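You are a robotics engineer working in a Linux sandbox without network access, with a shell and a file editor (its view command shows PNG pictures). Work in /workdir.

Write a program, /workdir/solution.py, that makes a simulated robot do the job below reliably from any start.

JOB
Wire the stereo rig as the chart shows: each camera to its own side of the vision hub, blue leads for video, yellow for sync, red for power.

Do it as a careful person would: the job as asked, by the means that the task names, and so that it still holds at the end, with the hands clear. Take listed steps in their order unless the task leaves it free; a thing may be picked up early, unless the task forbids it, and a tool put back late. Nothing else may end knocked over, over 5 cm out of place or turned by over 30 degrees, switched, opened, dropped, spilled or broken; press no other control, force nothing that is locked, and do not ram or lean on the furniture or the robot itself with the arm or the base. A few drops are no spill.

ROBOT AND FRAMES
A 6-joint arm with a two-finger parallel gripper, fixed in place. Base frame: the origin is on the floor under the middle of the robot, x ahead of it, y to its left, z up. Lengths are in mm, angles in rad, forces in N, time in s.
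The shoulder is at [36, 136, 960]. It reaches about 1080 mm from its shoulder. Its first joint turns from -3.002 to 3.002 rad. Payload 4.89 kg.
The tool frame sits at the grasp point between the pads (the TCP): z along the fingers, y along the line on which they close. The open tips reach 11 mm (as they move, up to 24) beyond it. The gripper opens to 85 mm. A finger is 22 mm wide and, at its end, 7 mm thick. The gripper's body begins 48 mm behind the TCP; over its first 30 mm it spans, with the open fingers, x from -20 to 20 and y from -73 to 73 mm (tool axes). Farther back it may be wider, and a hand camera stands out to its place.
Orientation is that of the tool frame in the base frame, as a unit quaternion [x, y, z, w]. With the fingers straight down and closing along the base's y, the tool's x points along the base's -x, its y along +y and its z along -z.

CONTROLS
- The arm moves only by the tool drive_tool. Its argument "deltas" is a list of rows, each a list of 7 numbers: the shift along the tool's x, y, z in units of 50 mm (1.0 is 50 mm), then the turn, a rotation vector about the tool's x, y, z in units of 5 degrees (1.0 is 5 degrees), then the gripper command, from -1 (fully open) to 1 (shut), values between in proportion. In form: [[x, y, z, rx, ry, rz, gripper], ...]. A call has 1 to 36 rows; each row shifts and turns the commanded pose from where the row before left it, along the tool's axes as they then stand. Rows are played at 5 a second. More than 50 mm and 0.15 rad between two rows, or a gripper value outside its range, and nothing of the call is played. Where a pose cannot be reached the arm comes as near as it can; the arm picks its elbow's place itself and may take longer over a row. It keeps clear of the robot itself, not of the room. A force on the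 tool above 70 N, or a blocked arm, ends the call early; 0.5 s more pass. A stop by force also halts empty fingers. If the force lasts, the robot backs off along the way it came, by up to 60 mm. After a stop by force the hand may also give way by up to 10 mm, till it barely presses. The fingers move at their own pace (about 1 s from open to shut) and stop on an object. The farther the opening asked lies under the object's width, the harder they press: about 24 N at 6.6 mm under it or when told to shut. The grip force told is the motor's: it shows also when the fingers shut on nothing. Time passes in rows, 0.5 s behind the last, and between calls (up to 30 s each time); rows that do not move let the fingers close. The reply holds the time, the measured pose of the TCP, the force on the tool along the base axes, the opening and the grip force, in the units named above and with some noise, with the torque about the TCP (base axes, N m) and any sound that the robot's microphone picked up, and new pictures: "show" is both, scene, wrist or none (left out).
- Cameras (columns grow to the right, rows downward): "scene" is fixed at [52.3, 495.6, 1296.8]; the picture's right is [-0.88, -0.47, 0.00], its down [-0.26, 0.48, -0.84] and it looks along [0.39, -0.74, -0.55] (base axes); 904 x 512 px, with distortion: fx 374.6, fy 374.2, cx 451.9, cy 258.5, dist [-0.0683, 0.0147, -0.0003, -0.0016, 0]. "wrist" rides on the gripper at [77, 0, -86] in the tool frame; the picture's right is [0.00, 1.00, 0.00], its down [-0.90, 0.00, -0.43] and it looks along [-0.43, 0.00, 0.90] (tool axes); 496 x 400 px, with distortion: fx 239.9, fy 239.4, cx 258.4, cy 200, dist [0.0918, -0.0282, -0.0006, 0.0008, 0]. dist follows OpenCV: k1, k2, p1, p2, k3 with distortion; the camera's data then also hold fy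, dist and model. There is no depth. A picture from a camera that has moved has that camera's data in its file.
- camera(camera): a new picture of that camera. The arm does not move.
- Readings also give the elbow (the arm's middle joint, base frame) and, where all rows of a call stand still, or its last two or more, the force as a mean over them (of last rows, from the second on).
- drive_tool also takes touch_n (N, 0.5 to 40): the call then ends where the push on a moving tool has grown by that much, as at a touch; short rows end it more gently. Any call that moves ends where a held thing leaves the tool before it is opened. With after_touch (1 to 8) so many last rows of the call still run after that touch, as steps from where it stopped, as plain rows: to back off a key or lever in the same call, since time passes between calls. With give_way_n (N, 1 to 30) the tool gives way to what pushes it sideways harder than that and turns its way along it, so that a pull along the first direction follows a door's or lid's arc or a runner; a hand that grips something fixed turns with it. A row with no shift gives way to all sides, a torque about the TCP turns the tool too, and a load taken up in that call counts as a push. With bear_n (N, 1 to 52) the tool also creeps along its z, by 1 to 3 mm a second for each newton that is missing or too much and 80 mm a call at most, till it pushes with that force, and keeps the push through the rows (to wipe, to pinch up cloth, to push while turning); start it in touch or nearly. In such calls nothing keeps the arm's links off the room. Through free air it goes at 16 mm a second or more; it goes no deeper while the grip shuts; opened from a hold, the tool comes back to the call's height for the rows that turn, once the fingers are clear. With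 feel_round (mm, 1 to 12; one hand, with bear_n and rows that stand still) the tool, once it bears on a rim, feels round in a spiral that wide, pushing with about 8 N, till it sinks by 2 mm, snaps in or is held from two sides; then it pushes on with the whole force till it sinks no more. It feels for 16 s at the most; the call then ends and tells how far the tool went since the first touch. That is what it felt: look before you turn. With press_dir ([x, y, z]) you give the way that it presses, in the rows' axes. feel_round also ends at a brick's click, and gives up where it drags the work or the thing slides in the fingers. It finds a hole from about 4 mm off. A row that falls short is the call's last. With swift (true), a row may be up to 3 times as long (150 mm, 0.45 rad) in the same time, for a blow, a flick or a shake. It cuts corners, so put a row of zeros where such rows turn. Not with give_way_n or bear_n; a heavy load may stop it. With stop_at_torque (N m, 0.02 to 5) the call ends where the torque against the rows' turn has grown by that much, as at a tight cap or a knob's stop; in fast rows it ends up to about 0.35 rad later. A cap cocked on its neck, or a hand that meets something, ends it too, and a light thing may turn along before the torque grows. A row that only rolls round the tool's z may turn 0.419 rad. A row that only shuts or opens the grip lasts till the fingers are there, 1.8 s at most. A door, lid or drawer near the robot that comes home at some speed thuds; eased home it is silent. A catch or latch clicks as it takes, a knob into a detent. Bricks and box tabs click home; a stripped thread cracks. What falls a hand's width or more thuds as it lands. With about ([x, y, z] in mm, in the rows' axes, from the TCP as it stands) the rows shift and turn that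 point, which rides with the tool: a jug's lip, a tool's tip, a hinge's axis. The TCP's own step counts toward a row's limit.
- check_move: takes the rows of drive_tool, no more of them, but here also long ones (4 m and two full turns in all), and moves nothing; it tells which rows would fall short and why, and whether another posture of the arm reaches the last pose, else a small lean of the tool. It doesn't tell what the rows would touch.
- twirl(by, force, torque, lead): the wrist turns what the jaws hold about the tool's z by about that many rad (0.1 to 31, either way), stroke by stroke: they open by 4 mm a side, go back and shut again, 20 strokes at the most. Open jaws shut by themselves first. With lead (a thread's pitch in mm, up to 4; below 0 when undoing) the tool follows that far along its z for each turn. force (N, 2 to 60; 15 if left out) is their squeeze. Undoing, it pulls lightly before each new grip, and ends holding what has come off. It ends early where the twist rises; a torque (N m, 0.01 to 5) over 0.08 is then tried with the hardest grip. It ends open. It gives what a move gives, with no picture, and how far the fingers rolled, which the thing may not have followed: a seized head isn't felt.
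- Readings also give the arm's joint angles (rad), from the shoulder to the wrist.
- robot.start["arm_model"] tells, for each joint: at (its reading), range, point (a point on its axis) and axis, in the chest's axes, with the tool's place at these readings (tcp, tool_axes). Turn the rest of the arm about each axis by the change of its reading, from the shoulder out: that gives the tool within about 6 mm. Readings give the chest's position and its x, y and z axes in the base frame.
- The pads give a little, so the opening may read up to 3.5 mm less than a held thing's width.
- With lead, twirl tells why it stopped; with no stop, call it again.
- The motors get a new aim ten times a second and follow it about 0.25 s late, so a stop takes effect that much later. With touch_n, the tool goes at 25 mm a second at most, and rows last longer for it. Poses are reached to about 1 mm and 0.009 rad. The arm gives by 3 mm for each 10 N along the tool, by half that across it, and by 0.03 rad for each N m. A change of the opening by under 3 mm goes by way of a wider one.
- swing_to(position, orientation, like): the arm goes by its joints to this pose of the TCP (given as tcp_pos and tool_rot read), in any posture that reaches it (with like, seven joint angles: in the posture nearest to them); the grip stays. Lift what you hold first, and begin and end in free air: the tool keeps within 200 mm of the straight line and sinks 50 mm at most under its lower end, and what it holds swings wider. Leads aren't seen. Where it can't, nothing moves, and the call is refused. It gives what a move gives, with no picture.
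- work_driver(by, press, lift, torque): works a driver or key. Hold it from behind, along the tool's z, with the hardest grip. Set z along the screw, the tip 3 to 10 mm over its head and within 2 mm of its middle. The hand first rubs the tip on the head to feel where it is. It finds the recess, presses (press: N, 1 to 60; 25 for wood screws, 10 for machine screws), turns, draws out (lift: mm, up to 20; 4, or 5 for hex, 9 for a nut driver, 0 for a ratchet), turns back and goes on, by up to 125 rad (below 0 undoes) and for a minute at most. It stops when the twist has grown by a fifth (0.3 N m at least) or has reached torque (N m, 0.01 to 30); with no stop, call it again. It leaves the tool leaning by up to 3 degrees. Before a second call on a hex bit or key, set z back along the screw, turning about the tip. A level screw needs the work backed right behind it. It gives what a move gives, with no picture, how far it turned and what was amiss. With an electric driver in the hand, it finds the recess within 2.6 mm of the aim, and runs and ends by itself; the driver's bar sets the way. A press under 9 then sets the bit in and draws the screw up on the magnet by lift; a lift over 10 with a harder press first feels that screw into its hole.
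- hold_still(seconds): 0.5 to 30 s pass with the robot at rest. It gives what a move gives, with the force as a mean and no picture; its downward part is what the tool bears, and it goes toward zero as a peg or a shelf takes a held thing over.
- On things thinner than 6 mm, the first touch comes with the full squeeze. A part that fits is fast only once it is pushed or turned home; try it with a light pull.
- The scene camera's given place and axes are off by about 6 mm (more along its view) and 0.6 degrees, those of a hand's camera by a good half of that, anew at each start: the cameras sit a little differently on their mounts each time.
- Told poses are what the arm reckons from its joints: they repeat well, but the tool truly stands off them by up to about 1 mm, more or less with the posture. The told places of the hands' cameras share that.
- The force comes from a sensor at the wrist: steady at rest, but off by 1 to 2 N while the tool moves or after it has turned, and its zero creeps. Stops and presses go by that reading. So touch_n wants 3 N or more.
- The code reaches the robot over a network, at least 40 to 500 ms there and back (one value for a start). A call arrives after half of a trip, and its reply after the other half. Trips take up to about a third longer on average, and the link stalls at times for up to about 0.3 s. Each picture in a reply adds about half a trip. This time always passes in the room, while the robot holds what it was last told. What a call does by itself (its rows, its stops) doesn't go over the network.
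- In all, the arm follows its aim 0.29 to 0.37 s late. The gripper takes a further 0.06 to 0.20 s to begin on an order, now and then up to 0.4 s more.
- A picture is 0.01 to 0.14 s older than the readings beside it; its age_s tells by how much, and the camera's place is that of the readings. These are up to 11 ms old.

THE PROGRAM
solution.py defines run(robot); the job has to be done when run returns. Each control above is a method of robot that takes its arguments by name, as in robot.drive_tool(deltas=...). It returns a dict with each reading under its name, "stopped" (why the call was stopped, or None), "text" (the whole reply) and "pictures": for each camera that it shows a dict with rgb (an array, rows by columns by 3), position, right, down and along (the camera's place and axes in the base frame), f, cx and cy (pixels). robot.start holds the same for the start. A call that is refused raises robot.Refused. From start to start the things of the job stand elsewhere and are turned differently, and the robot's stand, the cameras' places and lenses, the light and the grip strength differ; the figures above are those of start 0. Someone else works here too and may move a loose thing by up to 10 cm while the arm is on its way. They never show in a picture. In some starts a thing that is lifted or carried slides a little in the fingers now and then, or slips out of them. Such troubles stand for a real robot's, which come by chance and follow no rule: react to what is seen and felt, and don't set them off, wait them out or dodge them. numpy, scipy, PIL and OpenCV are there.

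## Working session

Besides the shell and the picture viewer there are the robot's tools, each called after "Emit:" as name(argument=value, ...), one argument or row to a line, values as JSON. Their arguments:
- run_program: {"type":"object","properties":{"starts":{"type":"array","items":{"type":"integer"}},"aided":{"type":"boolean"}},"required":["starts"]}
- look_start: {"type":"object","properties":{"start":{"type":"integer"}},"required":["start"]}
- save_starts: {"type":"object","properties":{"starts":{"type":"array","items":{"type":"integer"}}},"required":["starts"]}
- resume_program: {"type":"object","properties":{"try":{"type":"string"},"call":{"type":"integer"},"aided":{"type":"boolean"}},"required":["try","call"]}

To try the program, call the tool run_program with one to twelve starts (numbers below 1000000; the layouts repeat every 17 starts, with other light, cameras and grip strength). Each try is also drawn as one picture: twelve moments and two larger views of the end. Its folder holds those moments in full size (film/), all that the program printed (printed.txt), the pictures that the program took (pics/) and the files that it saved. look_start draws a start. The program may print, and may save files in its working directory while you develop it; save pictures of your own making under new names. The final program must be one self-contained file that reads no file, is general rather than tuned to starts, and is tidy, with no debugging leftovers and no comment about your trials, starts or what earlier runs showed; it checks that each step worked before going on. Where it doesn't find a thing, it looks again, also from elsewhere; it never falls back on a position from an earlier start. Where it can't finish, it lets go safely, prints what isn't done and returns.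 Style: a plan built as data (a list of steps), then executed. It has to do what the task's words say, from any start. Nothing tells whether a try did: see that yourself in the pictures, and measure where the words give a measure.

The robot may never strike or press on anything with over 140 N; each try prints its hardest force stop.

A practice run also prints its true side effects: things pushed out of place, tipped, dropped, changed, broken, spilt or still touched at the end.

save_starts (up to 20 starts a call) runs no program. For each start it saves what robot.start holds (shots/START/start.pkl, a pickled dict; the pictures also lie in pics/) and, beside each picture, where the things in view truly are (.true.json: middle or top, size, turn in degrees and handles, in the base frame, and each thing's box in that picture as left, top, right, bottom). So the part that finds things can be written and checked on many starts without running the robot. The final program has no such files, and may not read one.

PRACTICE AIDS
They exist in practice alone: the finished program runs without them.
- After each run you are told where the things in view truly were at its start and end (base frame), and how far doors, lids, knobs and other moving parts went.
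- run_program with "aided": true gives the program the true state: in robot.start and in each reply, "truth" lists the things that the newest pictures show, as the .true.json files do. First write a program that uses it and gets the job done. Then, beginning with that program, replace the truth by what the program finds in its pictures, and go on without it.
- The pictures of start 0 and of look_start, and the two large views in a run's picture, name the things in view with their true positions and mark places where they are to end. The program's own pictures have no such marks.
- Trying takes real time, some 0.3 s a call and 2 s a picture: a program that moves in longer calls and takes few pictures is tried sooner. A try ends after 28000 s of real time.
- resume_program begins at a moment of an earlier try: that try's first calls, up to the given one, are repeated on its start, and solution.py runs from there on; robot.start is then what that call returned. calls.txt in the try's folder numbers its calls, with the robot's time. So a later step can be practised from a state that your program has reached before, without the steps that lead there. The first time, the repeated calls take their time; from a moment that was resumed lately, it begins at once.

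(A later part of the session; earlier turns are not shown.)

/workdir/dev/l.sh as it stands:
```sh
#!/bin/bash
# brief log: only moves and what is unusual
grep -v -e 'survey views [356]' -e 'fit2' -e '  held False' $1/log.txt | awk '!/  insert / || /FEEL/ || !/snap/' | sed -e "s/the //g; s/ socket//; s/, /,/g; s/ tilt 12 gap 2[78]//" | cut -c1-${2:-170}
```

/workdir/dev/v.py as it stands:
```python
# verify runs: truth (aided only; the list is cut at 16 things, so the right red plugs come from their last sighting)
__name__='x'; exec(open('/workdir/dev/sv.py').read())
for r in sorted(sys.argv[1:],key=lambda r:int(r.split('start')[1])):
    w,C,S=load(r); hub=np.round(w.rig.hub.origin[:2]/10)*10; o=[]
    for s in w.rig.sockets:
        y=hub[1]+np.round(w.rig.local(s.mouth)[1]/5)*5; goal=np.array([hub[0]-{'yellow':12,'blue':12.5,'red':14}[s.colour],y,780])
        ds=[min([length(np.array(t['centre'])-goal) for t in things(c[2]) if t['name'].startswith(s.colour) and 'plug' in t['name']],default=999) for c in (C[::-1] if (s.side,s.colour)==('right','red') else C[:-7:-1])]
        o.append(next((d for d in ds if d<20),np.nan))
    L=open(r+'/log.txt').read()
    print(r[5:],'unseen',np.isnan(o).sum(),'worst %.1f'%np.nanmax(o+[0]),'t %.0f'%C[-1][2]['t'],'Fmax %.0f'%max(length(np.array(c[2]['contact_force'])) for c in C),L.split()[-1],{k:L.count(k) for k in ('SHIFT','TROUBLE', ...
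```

Emit:
run_program(
  starts=[9,13,14,15,17,18,19,20,22,23,24],
  aided=true,
)

```text
start 9: the program ran to its end; ended at 664 s after 247 calls; force stops 0; side effects: none; picture: runs/017_start9/film.png
truly, at the start (base frame, mm): yellow sync lead middle [676.0, 389.0, 743.0]; yellow sync plug middle [656.0, 220.0, 747.0], turned 173.0 degrees; yellow sync plug middle [695.0, 559.0, 747.0], turned -7.0 degrees; red power lead middle [758.0, 385.0, 743.0]; red power plug middle [699.0, 227.0, 747.0], turned 160.0 degrees; red power plug middle [815.0, 543.0, 747.0], turned -20.0 degrees; blue video lead middle [843.0, 361.0, 744.0]; blue video plug middle [811.0, 193.0, 747.0], turned 164.0 degrees; blue video plug middle [908.0, 519.0, 747.0], turned -16.0 degrees; blue video lead middle [635.0, -21.0, 743.0]; blue video plug middle [617.0, 148.0, 747.0], turned 6.0 degrees; blue video plug middle [653.0, -190.0, 747.0], turned -174.0 degrees; yellow sync lead middle [801.0, -74.0, 743.0]; yellow sync plug middle [784.0, 95.0, 747.0], turned 6.0 degrees; yellow sync plug middle [818.0, -244.0, 747.0], turned -174.0 degrees; red power lead middle [777.0, -170.0, 743.0]
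truly, at the end (base frame, mm): yellow sync lead middle [731.0, 248.0, 769.0]; yellow sync plug middle [818.0, 155.0, 780.0], turned -90.0 degrees; yellow sync plug middle [818.0, 335.0, 780.0], turned -90.0 degrees; red power lead middle [752.0, 244.0, 768.0]; red power plug middle [816.0, 120.0, 780.0], turned -90.0 degrees; red power plug middle [816.0, 370.0, 780.0], turned -90.0 degrees; blue video lead middle [721.0, 245.0, 762.0]; blue video plug middle [817.0, 190.0, 780.0], turned -90.0 degrees; blue video plug middle [817.0, 300.0, 780.0], turned -90.0 degrees; blue video lead middle [725.0, -36.0, 762.0]; blue video plug middle [817.0, 11.0, 780.0], turned -90.0 degrees; blue video plug middle [818.0, -100.0, 780.0], turned -90.0 degrees; yellow sync lead middle [735.0, -43.0, 763.0]; yellow sync plug middle [818.0, 45.0, 780.0], turned -90.0 degrees; yellow sync plug middle [818.0, -135.0, 780.0], turned -90.0 degrees; red power lead middle [752.0, -45.0, 774.0]
All six leads are plugged in.

start 13: the program ran to its end; ended at 589 s after 242 calls; force stops 0; side effects: none; picture: runs/017_start13/film.png
truly, at the start (base frame, mm): yellow sync lead middle [613.0, 176.0, 743.0]; yellow sync plug middle [612.0, 5.0, 747.0], turned 180.0 degrees; yellow sync plug middle [614.0, 346.0, 747.0], turned 0.0 degrees; red power lead middle [679.0, 246.0, 743.0]; red power plug middle [676.0, 78.0, 747.0], turned 179.0 degrees; red power plug middle [681.0, 415.0, 747.0], turned -1.0 degrees; blue video lead middle [727.0, 135.0, 743.0]; blue video plug middle [750.0, -33.0, 747.0], turned -172.0 degrees; blue video plug middle [704.0, 304.0, 747.0], turned 8.0 degrees; blue video lead middle [719.0, -293.0, 744.0]; blue video plug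 middle [761.0, -129.0, 747.0], turned -14.0 degrees; blue video plug middle [676.0, -458.0, 747.0], turned 166.0 degrees; yellow sync lead middle [666.0, -203.0, 743.0]; yellow sync plug middle [661.0, -33.0, 747.0], turned 2.0 degrees; yellow sync plug middle [670.0, -374.0, 747.0], turned -178.0 degrees; red power lead middle [735.0, -237.0, 743.0]
truly, at the end (base frame, mm): yellow sync lead middle [683.0, 98.0, 763.0]; yellow sync plug middle [768.0, 5.0, 780.0], turned -90.0 degrees; yellow sync plug middle [768.0, 185.0, 780.0], turned -90.0 degrees; red power lead middle [700.0, 94.0, 773.0]; red power plug middle [766.0, -30.0, 780.0], turned -90.0 degrees; red power plug middle [766.0, 220.0, 780.0], turned -90.0 degrees; blue video lead middle [673.0, 97.0, 762.0]; blue video plug middle [768.0, 40.0, 780.0], turned -90.0 degrees; blue video plug middle [767.0, 150.0, 780.0], turned -90.0 degrees; blue video lead middle [675.0, -187.0, 762.0]; blue video plug middle [767.0, -140.0, 781.0], turned -90.0 degrees; blue video plug middle [767.0, -250.0, 780.0], turned -90.0 degrees; yellow sync lead middle [683.0, -192.0, 767.0]; yellow sync plug middle [768.0, -105.0, 780.0], turned -90.0 degrees; yellow sync plug middle [768.0, -285.0, 780.0], turned -90.0 degrees; red power lead middle [705.0, -196.0, 768.0]
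Setback (connect the left camera's blue lead): the fingers did not close on the right thing.
All six leads are plugged in.

start 14: the program ran to its end; ended at 557 s after 234 calls; force stops 0; side effects: none; picture: runs/017_start14/film.png
truly, at the start (base frame, mm): yellow sync lead middle [536.0, 210.0, 743.0]; yellow sync plug middle [532.0, 39.0, 747.0], turned 179.0 degrees; yellow sync plug middle [539.0, 380.0, 747.0], turned -1.0 degrees; red power lead middle [685.0, 259.0, 743.0]; red power plug middle [685.0, 92.0, 747.0], turned 179.0 degrees; red power plug middle [683.0, 426.0, 747.0], turned -1.0 degrees; blue video lead middle [639.0, 155.0, 743.0]; blue video plug middle [621.0, -15.0, 747.0], turned 171.0 degrees; blue video plug middle [664.0, 324.0, 747.0], turned -14.0 degrees; blue video lead middle [548.0, -274.0, 743.0]; blue video plug middle [525.0, -105.0, 747.0], turned 8.0 degrees; blue video plug middle [571.0, -442.0, 747.0], turned -172.0 degrees; yellow sync lead middle [703.0, -184.0, 743.0]; yellow sync plug middle [716.0, -14.0, 747.0], turned -4.0 degrees; yellow sync plug middle [690.0, -354.0, 748.0], turned 175.0 degrees; red power lead middle [682.0, -292.0, 743.0]
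truly, at the end (base frame, mm): yellow sync lead middle [632.0, 98.0, 768.0]; yellow sync plug middle [718.0, 5.0, 780.0], turned -90.0 degrees; yellow sync plug middle [718.0, 185.0, 780.0], turned -90.0 degrees; red power lead middle [653.0, 94.0, 767.0]; red power plug middle [716.0, -30.0, 780.0], turned -90.0 degrees; red power plug middle [716.0, 220.0, 780.0], turned -89.0 degrees; blue video lead middle [623.0, 97.0, 762.0]; blue video plug middle [717.0, 40.0, 780.0], turned -90.0 degrees; blue video plug middle [718.0, 150.0, 780.0], turned -90.0 degrees; blue video lead middle [625.0, -185.0, 765.0]; blue video plug middle [717.0, -140.0, 780.0], turned -90.0 degrees; blue video plug middle [717.0, -250.0, 780.0], turned -90.0 degrees; yellow sync lead middle [633.0, -192.0, 764.0]; yellow sync plug middle [718.0, -105.0, 780.0], turned -90.0 degrees; yellow sync plug middle [718.0, -285.0, 780.0], turned -90.0 degrees; red power lead middle [651.0, -195.0, 774.0]
All six leads are plugged in.

start 15: the program ran to its end; ended at 532 s after 223 calls; force stops 0; side effects: none; picture: runs/017_start15/film.png
truly, at the start (base frame, mm): yellow sync lead middle [676.0, 312.0, 743.0]; yellow sync plug middle [678.0, 141.0, 747.0], turned -179.0 degrees; yellow sync plug middle [674.0, 482.0, 747.0], turned 1.0 degrees; red power lead middle [846.0, 397.0, 743.0]; red power plug middle [848.0, 229.0, 747.0], turned -179.0 degrees; red power plug middle [844.0, 565.0, 747.0], turned 1.0 degrees; blue video lead middle [775.0, 350.0, 743.0]; blue video plug middle [800.0, 182.0, 747.0], turned -171.0 degrees; blue video plug middle [749.0, 518.0, 747.0], turned 9.0 degrees; blue video lead middle [816.0, -97.0, 743.0]; blue video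 plug middle [839.0, 71.0, 747.0], turned -4.0 degrees; blue video plug middle [816.0, -268.0, 747.0], turned 176.0 degrees; yellow sync lead middle [807.0, -14.0, 746.0]; yellow sync plug middle [867.0, 144.0, 747.0], turned -16.0 degrees; yellow sync plug middle [769.0, -182.0, 747.0], turned 163.0 degrees; red power lead middle [856.0, -195.0, 743.0]
truly, at the end (base frame, mm): yellow sync lead middle [781.0, 249.0, 771.0]; yellow sync plug middle [868.0, 155.0, 780.0], turned -90.0 degrees; yellow sync plug middle [868.0, 335.0, 780.0], turned -90.0 degrees; red power lead middle [807.0, 247.0, 771.0]; red power plug middle [866.0, 120.0, 780.0], turned 90.0 degrees; red power plug middle [866.0, 370.0, 780.0], turned 91.0 degrees; blue video lead middle [783.0, 227.0, 768.0]; blue video plug middle [867.0, 190.0, 780.0], turned -90.0 degrees; blue video plug middle [867.0, 300.0, 780.0], turned -89.0 degrees; blue video lead middle [773.0, -37.0, 765.0]; blue video plug middle [867.0, 10.0, 780.0], turned -90.0 degrees; blue video plug middle [867.0, -100.0, 780.0], turned -90.0 degrees; yellow sync lead middle [782.0, -43.0, 764.0]; yellow sync plug middle [868.0, 45.0, 780.0], turned -90.0 degrees; yellow sync plug middle [868.0, -135.0, 780.0], turned -91.0 degrees; red power lead middle [801.0, -41.0, 774.0]
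All six leads are plugged in.

start 17: the program ran to its end; ended at 684 s after 271 calls; force stops 0; side effects: none; picture: runs/017_start17/film.png
truly, at the start (base frame, mm): yellow sync lead middle [563.0, 327.0, 743.0]; yellow sync plug middle [559.0, 156.0, 747.0], turned 179.0 degrees; yellow sync plug middle [567.0, 497.0, 747.0], turned -1.0 degrees; red power lead middle [634.0, 286.0, 743.0]; red power plug middle [629.0, 118.0, 747.0], turned 179.0 degrees; red power plug middle [637.0, 455.0, 747.0], turned -1.0 degrees; blue video lead middle [698.0, 366.0, 743.0]; blue video plug middle [749.0, 204.0, 747.0], turned -163.0 degrees; blue video plug middle [647.0, 528.0, 747.0], turned 17.0 degrees; blue video lead middle [638.0, -196.0, 743.0]; blue video plug middle [608.0, -28.0, 747.0], turned 10.0 degrees; blue video plug middle [668.0, -363.0, 747.0], turned -170.0 degrees; yellow sync lead middle [755.0, -163.0, 743.0]; yellow sync plug middle [752.0, 8.0, 747.0], turned 1.0 degrees; yellow sync plug middle [758.0, -333.0, 747.0], turned -179.0 degrees; red power lead middle [735.0, -45.0, 743.0]
truly, at the end (base frame, mm): yellow sync lead middle [682.0, 249.0, 769.0]; yellow sync plug middle [768.0, 155.0, 780.0], turned -90.0 degrees; yellow sync plug middle [768.0, 335.0, 780.0], turned -90.0 degrees; red power lead middle [720.0, -25.0, 780.0]; red power plug middle [766.0, 120.0, 780.0], turned -89.0 degrees; red power plug middle [766.0, -170.0, 780.0], turned -91.0 degrees; blue video lead middle [673.0, 248.0, 760.0]; blue video plug middle [767.0, 190.0, 780.0], turned -90.0 degrees; blue video plug middle [767.0, 300.0, 780.0], turned -90.0 degrees; blue video lead middle [676.0, -34.0, 760.0]; blue video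 plug middle [768.0, 10.0, 780.0], turned -90.0 degrees; blue video plug middle [767.0, -100.0, 780.0], turned -90.0 degrees; yellow sync lead middle [706.0, -8.0, 781.0]; yellow sync plug middle [734.0, 150.0, 755.0], turned 18.0 degrees; yellow sync plug middle [768.0, -135.0, 780.0], turned -91.0 degrees; red power lead middle [720.0, 225.0, 777.0]
Setback (connect the right camera's yellow lead): seen from close by, the lead cannot be pinched there.
Setback (connect the right camera's yellow lead): seen from close by, the lead cannot be pinched there.
Setback (connect the right camera's yellow lead): seen from close by, the lead cannot be pinched there.
Setback (connect the right camera's yellow lead): seen from close by, the lead cannot be pinched there.
Setback (connect the right camera's yellow lead): seen from close by, the lead cannot be pinched there.
Setback (connect the right camera's yellow lead): seen from close by, the lead cannot be pinched there.
Setback (connect the right camera's yellow lead): seen from close by, the lead cannot be pinched there.
Setback (connect the right camera's yellow lead): seen from close by, the lead cannot be pinched there.
Setback (connect the right camera's yellow lead): seen from close by, the lead cannot be pinched there.
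Not done: connect the right camera's yellow lead; check the plugs.

start 18: the program ran to its end; ended at 484 s after 208 calls; force stops 0; side effects: none; picture: runs/017_start18/film.png
truly, at the start (base frame, mm): yellow sync lead middle [634.0, 236.0, 743.0]; yellow sync plug middle [616.0, 66.0, 747.0], turned 174.0 degrees; yellow sync plug middle [652.0, 405.0, 747.0], turned -6.0 degrees; red power lead middle [689.0, 308.0, 743.0]; red power plug middle [699.0, 140.0, 747.0], turned -177.0 degrees; red power plug middle [679.0, 476.0, 747.0], turned 3.0 degrees; blue video lead middle [781.0, 216.0, 743.0]; blue video plug middle [774.0, 46.0, 747.0], turned 174.0 degrees; blue video plug middle [810.0, 384.0, 747.0], turned -6.0 degrees; blue video lead middle [630.0, -177.0, 743.0]; blue video plug middle [612.0, -8.0, 747.0], turned 6.0 degrees; blue video plug middle [647.0, -346.0, 747.0], turned -174.0 degrees; yellow sync lead middle [694.0, -149.0, 743.0]; yellow sync plug middle [695.0, 21.0, 747.0], turned 0.0 degrees; yellow sync plug middle [693.0, -320.0, 747.0], turned 180.0 degrees; red power lead middle [790.0, -47.0, 743.0]
truly, at the end (base frame, mm): yellow sync lead middle [732.0, 198.0, 768.0]; yellow sync plug middle [818.0, 105.0, 780.0], turned -90.0 degrees; yellow sync plug middle [818.0, 285.0, 780.0], turned -90.0 degrees; red power lead middle [752.0, 194.0, 767.0]; red power plug middle [816.0, 70.0, 780.0], turned -90.0 degrees; red power plug middle [816.0, 320.0, 780.0], turned -90.0 degrees; blue video lead middle [722.0, 194.0, 762.0]; blue video plug middle [817.0, 140.0, 780.0], turned -90.0 degrees; blue video plug middle [817.0, 250.0, 780.0], turned -90.0 degrees; blue video lead middle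 [724.0, -86.0, 767.0]; blue video plug middle [817.0, -40.0, 780.0], turned -90.0 degrees; blue video plug middle [817.0, -150.0, 780.0], turned -90.0 degrees; yellow sync lead middle [733.0, -91.0, 766.0]; yellow sync plug middle [818.0, -5.0, 780.0], turned -90.0 degrees; yellow sync plug middle [818.0, -185.0, 780.0], turned -90.0 degrees; red power lead middle [754.0, -96.0, 768.0]
All six leads are plugged in.

start 19: the program ran to its end; ended at 911 s after 350 calls; force stops 0; side effects: none; picture: runs/017_start19/film.png
truly, at the start (base frame, mm): yellow sync lead middle [528.0, 173.0, 743.0]; yellow sync plug middle [529.0, 3.0, 747.0], turned -180.0 degrees; yellow sync plug middle [527.0, 343.0, 747.0], turned 0.0 degrees; red power lead middle [639.0, 50.0, 743.0]; red power plug middle [697.0, -107.0, 747.0], turned -160.0 degrees; red power plug middle [579.0, 208.0, 747.0], turned 20.0 degrees; blue video lead middle [707.0, 157.0, 743.0]; blue video plug middle [703.0, -13.0, 747.0], turned 179.0 degrees; blue video plug middle [710.0, 327.0, 747.0], turned -1.0 degrees; blue video lead middle [600.0, -194.0, 743.0]; blue video plug middle [643.0, -29.0, 747.0], turned -15.0 degrees; blue video plug middle [557.0, -358.0, 747.0], turned 165.0 degrees; yellow sync lead middle [661.0, -361.0, 745.0]; yellow sync plug middle [691.0, -193.0, 747.0], turned -10.0 degrees; yellow sync plug middle [628.0, -528.0, 747.0], turned 169.0 degrees; red power lead middle [673.0, -295.0, 743.0]
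truly, at the end (base frame, mm): yellow sync lead middle [632.0, 88.0, 766.0]; yellow sync plug middle [717.0, 5.0, 780.0], turned -90.0 degrees; yellow sync plug middle [718.0, 185.0, 780.0], turned -90.0 degrees; red power lead middle [648.0, 90.0, 768.0]; red power plug middle [715.0, -30.0, 780.0], turned -90.0 degrees; red power plug middle [716.0, 220.0, 780.0], turned -90.0 degrees; blue video lead middle [623.0, 99.0, 765.0]; blue video plug middle [717.0, 40.0, 780.0], turned -90.0 degrees; blue video plug middle [717.0, 150.0, 780.0], turned -90.0 degrees; blue video lead middle [628.0, -177.0, 773.0]; blue video plug middle [718.0, -140.0, 780.0], turned -90.0 degrees; blue video plug middle [718.0, -250.0, 780.0], turned -90.0 degrees; yellow sync lead middle [637.0, -187.0, 766.0]; yellow sync plug middle [717.0, -105.0, 780.0], turned -90.0 degrees; yellow sync plug middle [718.0, -285.0, 780.0], turned -90.0 degrees; red power lead middle [647.0, -196.0, 772.0]
Setback (connect the left camera's blue lead): the fingers did not close on the right thing.
Setback (connect the left camera's blue lead): the arm did not arrive (None).
Setback (connect the left camera's blue lead): the plug did not click into the left camera's red socket.
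All six leads are plugged in.

start 20: the program ran to its end; ended at 534 s after 208 calls; force stops 0; side effects: none; picture: runs/017_start20/film.png
truly, at the start (base frame, mm): yellow sync lead middle [678.0, 306.0, 743.0]; yellow sync plug middle [687.0, 136.0, 747.0], turned -177.0 degrees; yellow sync plug middle [669.0, 477.0, 747.0], turned 3.0 degrees; red power lead middle [751.0, 359.0, 743.0]; red power plug middle [745.0, 191.0, 747.0], turned 178.0 degrees; red power plug middle [756.0, 528.0, 747.0], turned -2.0 degrees; blue video lead middle [855.0, 372.0, 743.0]; blue video plug middle [865.0, 203.0, 747.0], turned -176.0 degrees; blue video plug middle [843.0, 542.0, 747.0], turned 4.0 degrees; blue video lead middle [685.0, -106.0, 743.0]; blue video plug middle [680.0, 64.0, 747.0], turned 1.0 degrees; blue video plug middle [689.0, -276.0, 747.0], turned -178.0 degrees; yellow sync lead middle [784.0, -200.0, 743.0]; yellow sync plug middle [770.0, -30.0, 747.0], turned 5.0 degrees; yellow sync plug middle [799.0, -370.0, 747.0], turned -175.0 degrees; red power lead middle [855.0, -195.0, 743.0]
truly, at the end (base frame, mm): yellow sync lead middle [782.0, 248.0, 767.0]; yellow sync plug middle [868.0, 155.0, 780.0], turned -90.0 degrees; yellow sync plug middle [868.0, 335.0, 780.0], turned -90.0 degrees; red power lead middle [803.0, 244.0, 767.0]; red power plug middle [866.0, 120.0, 780.0], turned -90.0 degrees; red power plug middle [866.0, 370.0, 780.0], turned -90.0 degrees; blue video lead middle [773.0, 247.0, 762.0]; blue video plug middle [868.0, 190.0, 780.0], turned -90.0 degrees; blue video plug middle [867.0, 300.0, 780.0], turned -90.0 degrees; blue video lead middle [775.0, -36.0, 763.0]; blue video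 plug middle [867.0, 10.0, 781.0], turned -90.0 degrees; blue video plug middle [868.0, -100.0, 780.0], turned -90.0 degrees; yellow sync lead middle [782.0, -41.0, 768.0]; yellow sync plug middle [868.0, 45.0, 780.0], turned -90.0 degrees; yellow sync plug middle [868.0, -135.0, 780.0], turned -90.0 degrees; red power lead middle [804.0, -45.0, 768.0]
Setback (connect the right camera's yellow lead): seen from close by, the plug is not clear.
All six leads are plugged in.

start 22: the program ran to its end; ended at 695 s after 279 calls; force stops 0; side effects: none; picture: runs/017_start22/film.png
truly, at the start (base frame, mm): yellow sync lead middle [210.0, 798.0, 743.0]; yellow sync plug middle [350.0, 700.0, 747.0], turned -125.0 degrees; yellow sync plug middle [70.0, 895.0, 747.0], turned 55.0 degrees; red power lead middle [218.0, 640.0, 743.0]; red power plug middle [356.0, 544.0, 747.0], turned -125.0 degrees; red power plug middle [80.0, 736.0, 747.0], turned 55.0 degrees; blue video lead middle [259.0, 764.0, 744.0]; blue video plug middle [345.0, 618.0, 747.0], turned -149.0 degrees; blue video plug middle [171.0, 910.0, 747.0], turned 31.0 degrees; blue video lead middle [555.0, 312.0, 743.0]; blue video plug middle [423.0, 418.0, 747.0], turned 51.0 degrees; blue video plug middle [688.0, 205.0, 747.0], turned -129.0 degrees; yellow sync lead middle [452.0, 426.0, 743.0]; yellow sync plug middle [305.0, 513.0, 747.0], turned 57.0 degrees; yellow sync plug middle [590.0, 326.0, 747.0], turned -123.0 degrees; red power lead middle [635.0, 456.0, 743.0]
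truly, at the end (base frame, mm): yellow sync lead middle [307.0, 657.0, 768.0]; yellow sync plug middle [433.0, 653.0, 780.0], turned -45.0 degrees; yellow sync plug middle [306.0, 780.0, 780.0], turned -45.0 degrees; red power lead middle [324.0, 672.0, 765.0]; red power plug middle [457.0, 626.0, 780.0], turned -45.0 degrees; red power plug middle [280.0, 803.0, 779.0], turned -46.0 degrees; blue video lead middle [301.0, 651.0, 762.0]; blue video plug middle [408.0, 677.0, 780.0], turned -45.0 degrees; blue video plug middle [330.0, 755.0, 780.0], turned -45.0 degrees; blue video lead middle [502.0, 451.0, 766.0]; blue video plug middle [535.0, 550.0, 780.0], turned -45.0 degrees; blue video plug middle [613.0, 472.0, 780.0], turned -45.0 degrees; yellow sync lead middle [512.0, 455.0, 765.0]; yellow sync plug middle [511.0, 575.0, 780.0], turned -45.0 degrees; yellow sync plug middle [638.0, 448.0, 780.0], turned -45.0 degrees; red power lead middle [530.0, 463.0, 766.0]
Setback (connect the left camera's blue lead): a finger came down on something.
All six leads are plugged in.

start 23: the program ran to its end; ended at 482 s after 198 calls; force stops 0; side effects: none; picture: runs/017_start23/film.png
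truly, at the start (base frame, mm): yellow sync lead middle [280.0, 592.0, 743.0]; yellow sync plug middle [399.0, 470.0, 747.0], turned -136.0 degrees; yellow sync plug middle [161.0, 714.0, 747.0], turned 44.0 degrees; red power lead middle [315.0, 738.0, 744.0]; red power plug middle [421.0, 609.0, 748.0], turned -138.0 degrees; red power plug middle [212.0, 869.0, 747.0], turned 39.0 degrees; blue video lead middle [361.0, 693.0, 745.0]; blue video plug middle [496.0, 592.0, 747.0], turned -125.0 degrees; blue video plug middle [224.0, 791.0, 748.0], turned 58.0 degrees; blue video lead middle [597.0, 307.0, 743.0]; blue video plug middle [483.0, 433.0, 747.0], turned 42.0 degrees; blue video plug middle [711.0, 181.0, 747.0], turned -138.0 degrees; yellow sync lead middle [589.0, 397.0, 743.0]; yellow sync plug middle [460.0, 508.0, 747.0], turned 49.0 degrees; yellow sync plug middle [719.0, 286.0, 747.0], turned -131.0 degrees; red power lead middle [749.0, 408.0, 743.0]
truly, at the end (base frame, mm): yellow sync lead middle [413.0, 621.0, 770.0]; yellow sync plug middle [539.0, 617.0, 780.0], turned -45.0 degrees; yellow sync plug middle [412.0, 745.0, 780.0], turned -45.0 degrees; red power lead middle [429.0, 633.0, 770.0]; red power plug middle [562.0, 591.0, 781.0], turned -46.0 degrees; red power plug middle [386.0, 767.0, 781.0], turned -45.0 degrees; blue video lead middle [407.0, 616.0, 760.0]; blue video plug middle [514.0, 642.0, 780.0], turned -45.0 degrees; blue video plug middle [436.0, 719.0, 779.0], turned -45.0 degrees; blue video lead middle [608.0, 416.0, 766.0]; blue video plug middle [642.0, 514.0, 780.0], turned -45.0 degrees; blue video plug middle [719.0, 437.0, 780.0], turned -45.0 degrees; yellow sync lead middle [618.0, 419.0, 766.0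]; yellow sync plug middle [617.0, 539.0, 780.0], turned -45.0 degrees; yellow sync plug middle [745.0, 412.0, 780.0], turned -45.0 degrees; red power lead middle [635.0, 429.0, 767.0]
All six leads are plugged in.

start 24: the program ran to its end; ended at 538 s after 201 calls; force stops 0; side effects: none; picture: runs/017_start24/film.png
truly, at the start (base frame, mm): yellow sync lead middle [683.0, 275.0, 748.0]; yellow sync plug middle [715.0, 106.0, 747.0], turned -174.0 degrees; yellow sync plug middle [676.0, 443.0, 747.0], turned 8.0 degrees; red power lead middle [684.0, 212.0, 744.0]; red power plug middle [662.0, 47.0, 747.0], turned 179.0 degrees; red power plug middle [720.0, 375.0, 747.0], turned -14.0 degrees; blue video lead middle [709.0, 195.0, 743.0]; blue video plug middle [734.0, 29.0, 747.0], turned -172.0 degrees; blue video plug middle [681.0, 360.0, 747.0], turned 10.0 degrees; blue video lead middle [683.0, -245.0, 743.0]; blue video plug middle [682.0, -75.0, 747.0], turned 0.0 degrees; blue video plug middle [684.0, -415.0, 747.0], turned -180.0 degrees; yellow sync lead middle [743.0, -253.0, 743.0]; yellow sync plug middle [753.0, -83.0, 747.0], turned -3.0 degrees; yellow sync plug middle [733.0, -424.0, 747.0], turned 177.0 degrees; red power lead middle [865.0, -208.0, 743.0]
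truly, at the end (base frame, mm): yellow sync lead middle [807.0, 156.0, 764.0]; yellow sync plug middle [868.0, 55.0, 780.0], turned -91.0 degrees; yellow sync plug middle [868.0, 235.0, 780.0], turned -90.0 degrees; red power lead middle [805.0, 145.0, 770.0]; red power plug middle [866.0, 21.0, 780.0], turned -92.0 degrees; red power plug middle [866.0, 270.0, 780.0], turned -90.0 degrees; blue video lead middle [771.0, 147.0, 767.0]; blue video plug middle [867.0, 90.0, 780.0], turned -90.0 degrees; blue video plug middle [867.0, 201.0, 780.0], turned -90.0 degrees; blue video lead middle [774.0, -136.0, 766.0]; blue video plug middle [867.0, -90.0, 780.0], turned -90.0 degrees; blue video plug middle [868.0, -200.0, 780.0], turned -90.0 degrees; yellow sync lead middle [783.0, -140.0, 765.0]; yellow sync plug middle [868.0, -55.0, 780.0], turned -90.0 degrees; yellow sync plug middle [868.0, -235.0, 780.0], turned -90.0 degrees; red power lead middle [804.0, -147.0, 767.0]
All six leads are plugged in.
```

```bash
cd /workdir; python3 dev/v.py runs/017_*; dev/l.sh runs/017_start17 170 | head -60; python3 dev/sv.py runs/017_start17 0-130 1 3
```

```text
017_start9 unseen 2 worst 1.1 t 664 Fmax 22 12 {'SHIFT': 6}
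017_start13 unseen 2 worst 1.1 t 589 Fmax 20 12 {'SHIFT': 5, 'TROUBLE': 1, 'FEEL': 1}
017_start14 unseen 2 worst 0.5 t 557 Fmax 20 12 {'SHIFT': 5}
017_start15 unseen 2 worst 0.5 t 532 Fmax 20 12 {'SHIFT': 4}
017_start17 unseen 3 worst 0.5 t 684 Fmax 24 11 {'SHIFT': 16, 'TROUBLE': 9, 'FEEL': 1}
017_start18 unseen 2 worst 0.5 t 484 Fmax 22 12 {'SHIFT': 3}
017_start19 unseen 2 worst 1.0 t 910 Fmax 23 12 {'SHIFT': 11, 'TROUBLE': 3, 'FEEL': 1, 'PRESS': 1, 'heard': 2, '  stop': 1}
017_start20 unseen 2 worst 1.1 t 534 Fmax 21 12 {'SHIFT': 2, 'TROUBLE': 1, 'FEEL': 4}
017_start22 unseen 11 worst 16.6 t 695 Fmax 23 12 {'SHIFT': 9, 'TROUBLE': 1}
017_start23 unseen 12 worst 0.0 t 482 Fmax 19 12 {'SHIFT': 2, 'FEEL': 1}
017_start24 unseen 2 worst 1.1 t 538 Fmax 21 12 {'SHIFT': 2}
[9 23s] rig [780.2  98.7 780.8] [-1.374e+00 -2.258e+00  6.524e+00 -2.000e-03  1.000e-03 -4.000e-03]
[11 29s] SHIFT 0.1 right boot at [ -27. -120.] by [-83.  34.] lean 26 y[-28,-94,8]@91 y[-22,-433,8]@-89
[21 56s] SHIFT 1.1 right boot at [-41.  -4.] by [-45.   0.] lean 13 r[-50,-314,8]@-90 r[-41,23,8]@89
[31 83s] PLUG -1.0 b[-31,104,8]@-72 -> hub's left blue tilt 12 gap 23 mate b[-132,428,8]@107
[46 114s] PLUG -0.8 r[-87,22,8]@94 -> hub's right red mate r[-50,-314,8]@-91
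[59 146s] SHIFT -0.4 right boot at [ -56. -280.] by [-28.  11.] lean 13 r[-52,-307,8]@-82 r[-13,-20,41]@0
[69 171s] SHIFT 1.3 left cable at [-115.  294.] by [-85. -85.] lean 0 b[-129,382,8]@87 b[-13,90,41]@0
[79 199s] SHIFT 1.1 left boot at [-185.  264.] by [64. 64.] lean 0 b[-171,287,8]@58 b[-13,90,41]@0
[89 225s] PLUG -1.9 b[-107,350,8]@66 -> left camera's blue mate b[-13,90,41]@0
[103 256s] PLUG 1.5 b[-172,-130,8]@100 -> hub's right blue mate b[-112,-463,8]@-79
[116 288s] PLUG -1.9 b[-139,-356,8]@-83 -> right camera's blue mate b[-13,-90,41]@0
[131 322s] PLUG 1.6 r[-151,17,8]@-91 -> hub's left red mate r[-168,353,8]@86
[146 354s] PLUG -1.7 r[-173,279,8]@91 -> right camera's red mate r[-13,-20,41]@0
[159 388s] SHIFT 1.7 left boot at [ -82. -270.] by [-42.  17.] lean 13 r[-78,-296,8]@-82 r[-13,20,41]@0
[169 413s] PLUG -1.0 r[-121,-279,8]@-83 -> left camera's red mate r[-13,20,41]@0
[184 447s]   survey views 2 plugs 3 of 4 leads [('left','yellow'),('right','yellow')]
[187 455s] SHIFT 1.1 right boot at [-118. -202.] by [ -0. -30.] lean 0 y[-40,142,3]@75 y[-114,-229,8]@-80
[197 482s] PLUG 0.6 y[-116,-246,8]@-89 -> right camera's yellow mate y[-52,61,8]@86
[208 522s]   insert  [-10.8,1.2,0.2]!F0 FEEL[-2.6,1.1,-0.3]F-6 [-0.5,1.0,-0.3]F-16 [0.7,1.1,-0.4]F-18snap [1.0,1.1,-0.4]F-21
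[212 532s] PLUG 5.2 y[-213,395,8]@89 -> left camera's yellow mate y[-221,57,8]@-92
[227 564s] PLUG 6.5 y[-223,40,8]@-88 -> hub's left yellow mate y[-14,235,41]@-0
[241 594s] SHIFT 8.3 right cable at [-63. -96.] by [-46. -46.] lean 22 y[-40,43,8]@90 y[-13,-235,41]@-0
[242 597s]   TROUBLE connect seen from close by,lead cannot be pinched there gap 18.0
[244 602s] SHIFT 9.7 right cable at [ -58. -150.] by [-46. -46.] lean 0 y[-40,43,8]@90 y[-13,-235,41]@-0
[246 608s]   TROUBLE connect seen from close by,lead cannot be pinched there gap 18.3
[248 614s] SHIFT 9.2 right cable at [-64. -98.] by [-46. -46.] lean 22 y[-40,43,8]@91 y[-13,-235,41]@-0
[249 618s]   TROUBLE connect seen from close by,lead cannot be pinched there gap 17.7
[251 623s] SHIFT 11.1 right cable at [-64. -96.] by [-46. -46.] lean 22 y[-40,43,8]@91 y[-13,-235,41]@-0
[252 627s]   TROUBLE connect seen from close by,lead cannot be pinched there gap 17.7
[254 632s] SHIFT 10.9 right cable at [ -58. -136.] by [-11. -28.] lean 0 y[-41,43,8]@90 y[-13,-235,41]@-0
[256 638s]   TROUBLE connect seen from close by,lead cannot be pinched there gap 18.3
[258 644s] SHIFT 12.4 right cable at [-65. -96.] by [-46. -46.] lean 22 y[-41,43,8]@90 y[-13,-235,41]@-0
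[259 648s]   TROUBLE connect seen from close by,lead cannot be pinched there gap 17.7
[261 654s] SHIFT 13.1 right cable at [ -57. -150.] by [-11. -28.] lean 0 y[-40,43,8]@90 y[-13,-235,41]@-0
[263 660s]   TROUBLE connect seen from close by,lead cannot be pinched there gap 18.0
[265 666s] SHIFT 13.4 right cable at [ -58. -124.] by [-11. -28.] lean 0 y[-40,43,8]@91 y[-13,-235,41]@-0
[267 672s]   TROUBLE connect seen from close by,lead cannot be pinched there gap 18.3
[269 678s] SHIFT 13.7 right cable at [-65. -96.] by [-46. -46.] lean 22 y[-40,43,8]@90 y[-13,-235,41]@-0
[270 682s]   TROUBLE connect seen from close by,lead cannot be pinched there gap 18.3
[271 684s] cpu 41 filled 11
```

View /workdir/dev/o.png

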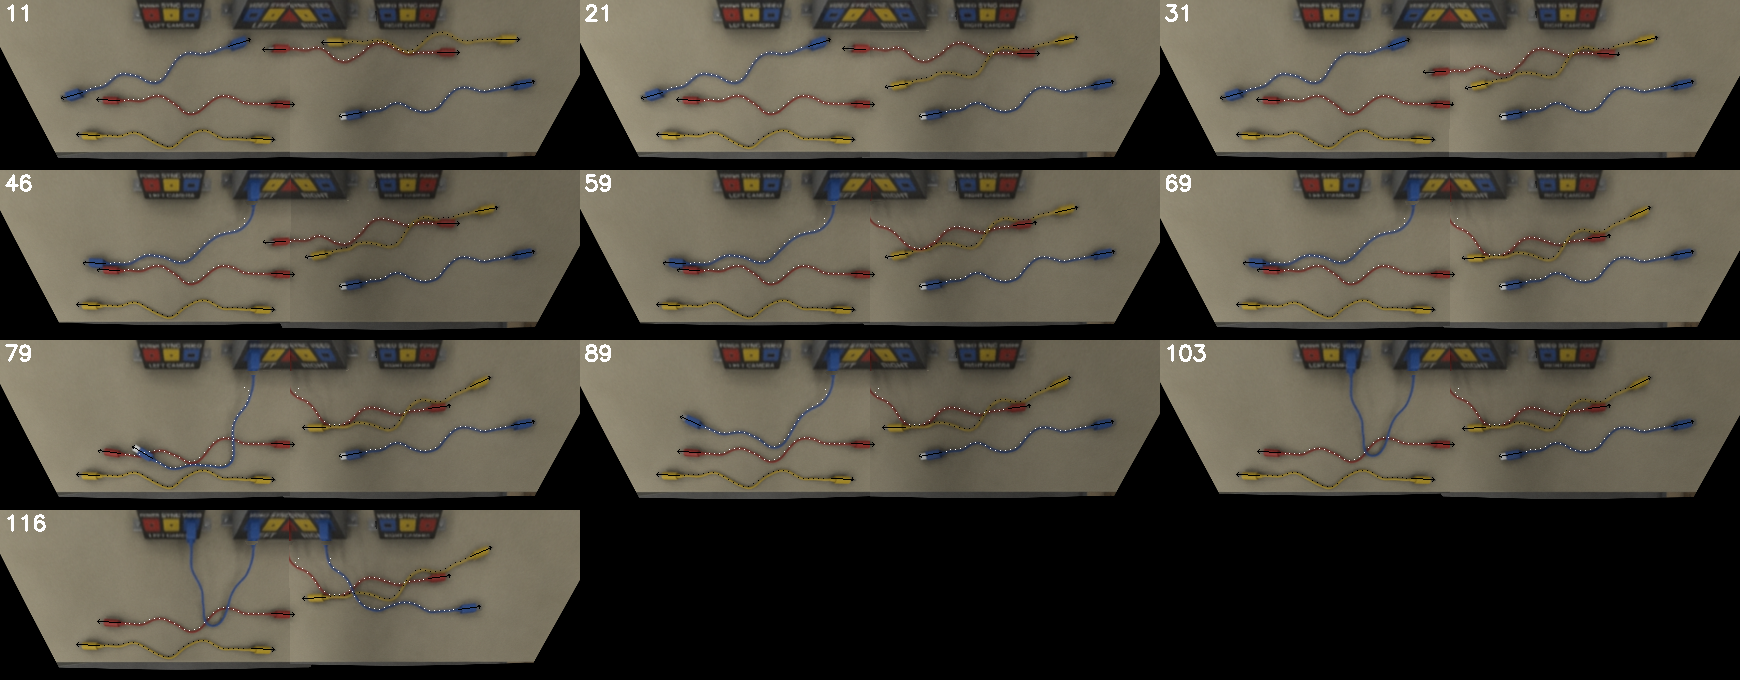

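```bash
cd /workdir; for s in 19 22; do echo == $s; dev/l.sh runs/017_start$s 170 | grep -v "seen .*\[" ; done; for s in 13 20; do echo == $s; dev/l.sh runs/017_start$s 170 | grep -B1 -e TROUBLE -e FEEL ; done
```

```text
== 19
[9 24s] rig [730.8 -50.7 781.7] [ 2.408e+00 -4.028e+00  2.216e+00 -1.000e-03  1.000e-03 -2.000e-03]
[11 30s] SHIFT 0.3 left boot at [-24.  64.] by [-120.    0.] lean 26 b[-18,376,8]@89 b[-25,37,8]@-91
[15 43s]   stop stopped in row 1: held thing left tool; commanded pose is now measured one
[15 44s]   TROUBLE take fingers did not close on right thing gap 0.0
[19 57s] PLUG 0.9 r[-150,258,8]@111 -> left camera's red mate r[-33,-57,8]@-69
[32 94s] PLUG -0.1 r[-54,0,8]@-65 -> hub's left red mate r[-13,270,41]@-0
[47 130s] SHIFT 2.1 right cable at [ -48. -208.] by [-110.  110.] lean 22 y[-39,-146,8]@79 y[-102,-478,8]@-101
[57 159s] PLUG 2.7 b[-119,27,8]@66 -> hub's right blue mate b[-174,-306,8]@-93
[70 192s] PLUG -0.1 b[-174,-304,8]@-92 -> right camera's blue mate b[-13,-90,41]@0
[85 230s] PLUG 1.1 y[-96,-33,8]@26 -> hub's right yellow mate y[-99,-334,8]@-95
[98 262s] PLUG -2.0 y[-102,-332,8]@-79 -> right camera's yellow mate y[-13,-55,41]@0
[113 299s] PLUG 2.2 r[-42,-361,8]@-68 -> right camera's red mate r[-129,-32,8]@98
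[128 334s] PLUG 1.2 r[-128,-27,8]@85 -> hub's right red mate r[-14,-270,41]@-0
[141 368s] SHIFT 2.7 left boot at [-18. 350.] by [-28.  11.] lean 0 b[-18,376,8]@88 b[-19,36,8]@-90
[151 395s] PLUG 3.7 y[-202,392,8]@90 -> left camera's yellow mate y[-201,54,8]@-90
[164 429s] PLUG 3.0 y[-202,35,8]@-81 -> hub's left yellow mate y[-13,235,41]@-0
[178 463s] SHIFT 4.0 left boot at [-45. 362.] by [ 0. 30.] lean 0 b[-45,388,8]@89 b[-19,49,8]@-84
[188 491s] SHIFT 3.6 left cable at [-28. 138.] by [-111.  -46.] lean 0 b[-22,76,8]@-82 b[-45,417,8]@90
[199 516s]   heard pop
[199 519s]   TROUBLE connect arm did not arrive (None) gap 18.0
[203 531s]   PRESS left camera's red
[212 543s]   heard pop
[212 546s]   insert .2]!F7 [-137.6,-151.5,20.6]!F3 [-139.2,-141.9,21.3]!F6 [-140.4,-153.8,42.1]!F9 [-145.5,-142.4,55.7]F13pop [-27.1,-271.2,44.6]F-0 [-24.4,-225.2,44.9]F-
[212 546s]   TROUBLE push_home plug did not click into left camera's red gap 14.8
[219 565s] SHIFT 1.4 left boot at [-50. 269.] by [ 46. 111.] lean 13 r[-69,35,8]@-38 r[-24,277,8]@16
[229 591s] SHIFT 2.6 left boot at [ -2. 377.] by [30. -0.] lean 0 r[-66,106,8]@-60 r[23,387,8]@19
[239 617s] SHIFT 3.1 left boot at [ 26. 375.] by [30. -0.] lean 0 r[-65,109,8]@-65 r[52,385,8]@19
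[249 644s]   survey views 2 plugs 3 of 4 leads [('left','blue'),('left','red')]
[252 652s] SHIFT 3.4 left cable at [-50. 294.] by [-141.  141.] lean 0 r[-64,115,8]@-74 r[83,381,8]@16
[262 680s]   survey views 2 plugs 3 of 4 leads [('left','blue'),('left','red')]
[265 688s] PLUG 1.8 r[-147,271,8]@-54 -> hub's left red tilt 12 gap 22 mate r[-31,448,8]@-22
[274 717s]   insert  [-7.3,0.7,-0.3]!F-1 FEEL[-2.3,0.3,-0.4]!F1snap [-2.2,0.3,-0.3]F-12
[278 729s]   survey views 2 plugs 2 of 3 leads [('left','blue'),('left','red')]
[281 737s] SHIFT 2.9 left cable at [-131.  252.] by [ 17. -42.] lean 0 r[-132,299,8]@75 r[-13,20,41]@0
[291 766s]   survey views 2 plugs 2 of 3 leads [('left','blue'),('left','red')]
[294 774s] PLUG -1.9 r[-113,258,8]@67 -> left camera's red mate r[-13,20,41]@0
[309 809s] SHIFT 6.5 left cable at [-156.  273.] by [-59. 143.] lean 0 b[-57,377,8]@46 b[-126,86,8]@-59
[319 836s] PLUG 2.1 b[-205,228,8]@-61 -> hub's left blue mate b[-72,448,8]@4
[333 869s] PLUG -1.9 b[-119,357,8]@78 -> left camera's blue mate b[-13,90,41]@0
[350 910s] cpu 60 filled 12
== 22
[9 24s] rig [481.4 622.2 781.5] [ 2.728e+00 -1.414e+00  1.493e+00 -2.000e-03  3.000e-03  2.000e-03]
[11 29s] SHIFT 0.1 right boot at [  36. -364.] by [ 25. -60.] lean 0 r[-23,-59,8]@101 r[40,-391,8]@-79
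[21 58s] SHIFT 0.4 right boot at [ -14. -146.] by [-60. -25.] lean 0 r[-22,-119,8]@104 r[65,-449,8]@-79
[31 87s] PLUG 2.5 r[-83,-144,8]@111 -> hub's right red mate r[65,-449,8]@-75
[44 121s] PLUG -4.5 r[-59,-273,8]@-68 -> right camera's red mate r[-13,-20,41]@0
[59 154s] PLUG 1.8 y[-200,45,8]@102 -> hub's right yellow mate y[-133,-285,8]@-78
[73 187s] SHIFT 0.2 right cable at [-139. -144.] by [-25.  60.] lean 0 y[-130,-308,8]@-69 y[-13,-55,41]@0
[83 213s] PLUG -1.6 y[-154,-252,8]@-67 -> right camera's yellow mate y[-13,-55,41]@0
[97 245s] PLUG 1.8 b[-191,-106,8]@99 -> hub's right blue mate b[-148,-441,8]@-83
[110 277s] PLUG -1.8 b[-163,-350,8]@-91 -> right camera's blue mate b[-13,-90,41]@0
[124 310s] PLUG 2.6 r[-144,33,8]@-80 -> hub's left red mate r[-203,365,8]@100
[139 343s] PLUG 1.3 r[-194,271,8]@104 -> left camera's red mate r[-13,20,41]@0
[152 374s] SHIFT 5.0 left boot at [-92. 456.] by [-30.   0.] lean 0 y[-38,149,8]@-80 y[-97,483,8]@100
[162 402s] SHIFT 5.6 left cable at [-80. 270.] by [-110.  110.] lean 22 b[-15,422,8]@75 b[-98,93,8]@-104
[165 412s]   TROUBLE take a finger came down on something gap 18.4
[168 422s] SHIFT 5.6 left boot at [-120.  456.] by [-30.   0.] lean 0 y[-37,153,8]@-79 y[-126,482,8]@104
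[178 451s] SHIFT 6.4 left boot at [-148.  456.] by [-30.   0.] lean 0 y[-38,162,8]@-75 y[-157,481,8]@110
[188 478s] SHIFT 4.0 left cable at [-154.  418.] by [-59. 143.] lean 0 y[-40,173,8]@-70 y[-187,480,8]@116
[198 506s]   survey views 2 plugs 3 of 4 leads [('left','blue'),('left','yellow')]
[201 515s] SHIFT 4.1 left cable at [-110.  206.] by [-60.  25.] lean 0 b[-104,129,8]@-79 b[-14,429,8]@48
[211 541s]   survey views 2 plugs 3 of 4 leads [('left','blue'),('left','yellow')]
[214 549s] PLUG 2.2 b[-173,153,8]@-86 -> hub's left blue mate b[-18,428,8]@37
[228 580s]   survey views 2 plugs 2 of 3 leads [('left','blue'),('left','yellow')]
[231 588s] PLUG -2.1 b[-76,362,8]@70 -> left camera's blue mate b[-13,90,41]@0
[245 618s]   survey views 2 plugs 1 of 2 leads [('left','yellow')]
[248 626s] PLUG 1.8 y[-123,263,8]@-68 -> hub's left yellow mate y[-232,587,8]@106
[262 657s] PLUG -1.6 y[-195,304,8]@99 -> left camera's yellow mate y[-13,55,41]@0
[279 695s] cpu 48 filled 12
== 13
[41 98s] SHIFT 2.3 left boot at [-32.  44.] by [-45.   0.] lean 26 b[-76,352,8]@97 b[-29,17,8]@-81
[45 109s]   TROUBLE take fingers did not close on right thing gap 0.0
--
[59 153s] PLUG 2.2 b[-179,-77,8]@93 -> hub's right blue mate b[-100,-401,8]@-79
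[70 184s]   insert  [-10.8,0.0,0.0]!F0 FEEL[-3.2,-0.5,0.3]!F-2 [-0.3,-0.4,0.0]F-10snap [0.5,-0.5,0.2]F-11 [0.6,-0.4,0.3]F-16
== 20
[14 37s] PLUG -0.7 r[-27,-128,8]@91 -> hub's right red mate r[-20,-464,8]@-88
[23 67s]   insert  [-7.4,0.5,-0.2]!F2 FEEL[-2.0,1.0,-0.4]!F-1snap [-1.9,0.9,-0.3]F-17
--
[60 162s] PLUG 0.6 b[-77,107,8]@-92 -> hub's left blue mate b[-35,441,8]@89
[70 187s]   insert  [-11.2,0.7,-1.2]!F1 FEEL[-0.7,0.8,-0.7]!F-1snap [-0.7,0.8,-0.7]F-11 [-0.7,0.8,-0.6]F-16
--
[88 229s] PLUG 1.3 r[-135,91,8]@-92 -> hub's left red mate r[-124,429,8]@89
[98 256s]   insert  [-7.0,0.6,0.1]!F0 FEEL[-1.4,0.7,-0.6]!F2snap [-1.1,0.7,-0.5]F-9 [-0.9,0.9,-0.5]F-12
--
[141 361s] PLUG 3.2 y[-109,-132,8]@95 -> hub's right yellow tilt 12 gap 22 mate y[-81,-469,8]@-85
[142 366s]   TROUBLE pick seen from close by,plug is not clear gap 22.4
[142 366s] PLUG 3.5 b[-199,-37,8]@94 -> hub's right blue mate b[-190,-375,8]@-88
[151 398s]   insert  [-12.9,0.4,0.6]!F0 FEEL[-3.5,0.4,0.4]!F-1snap [-2.3,0.6,0.4]F-16
```

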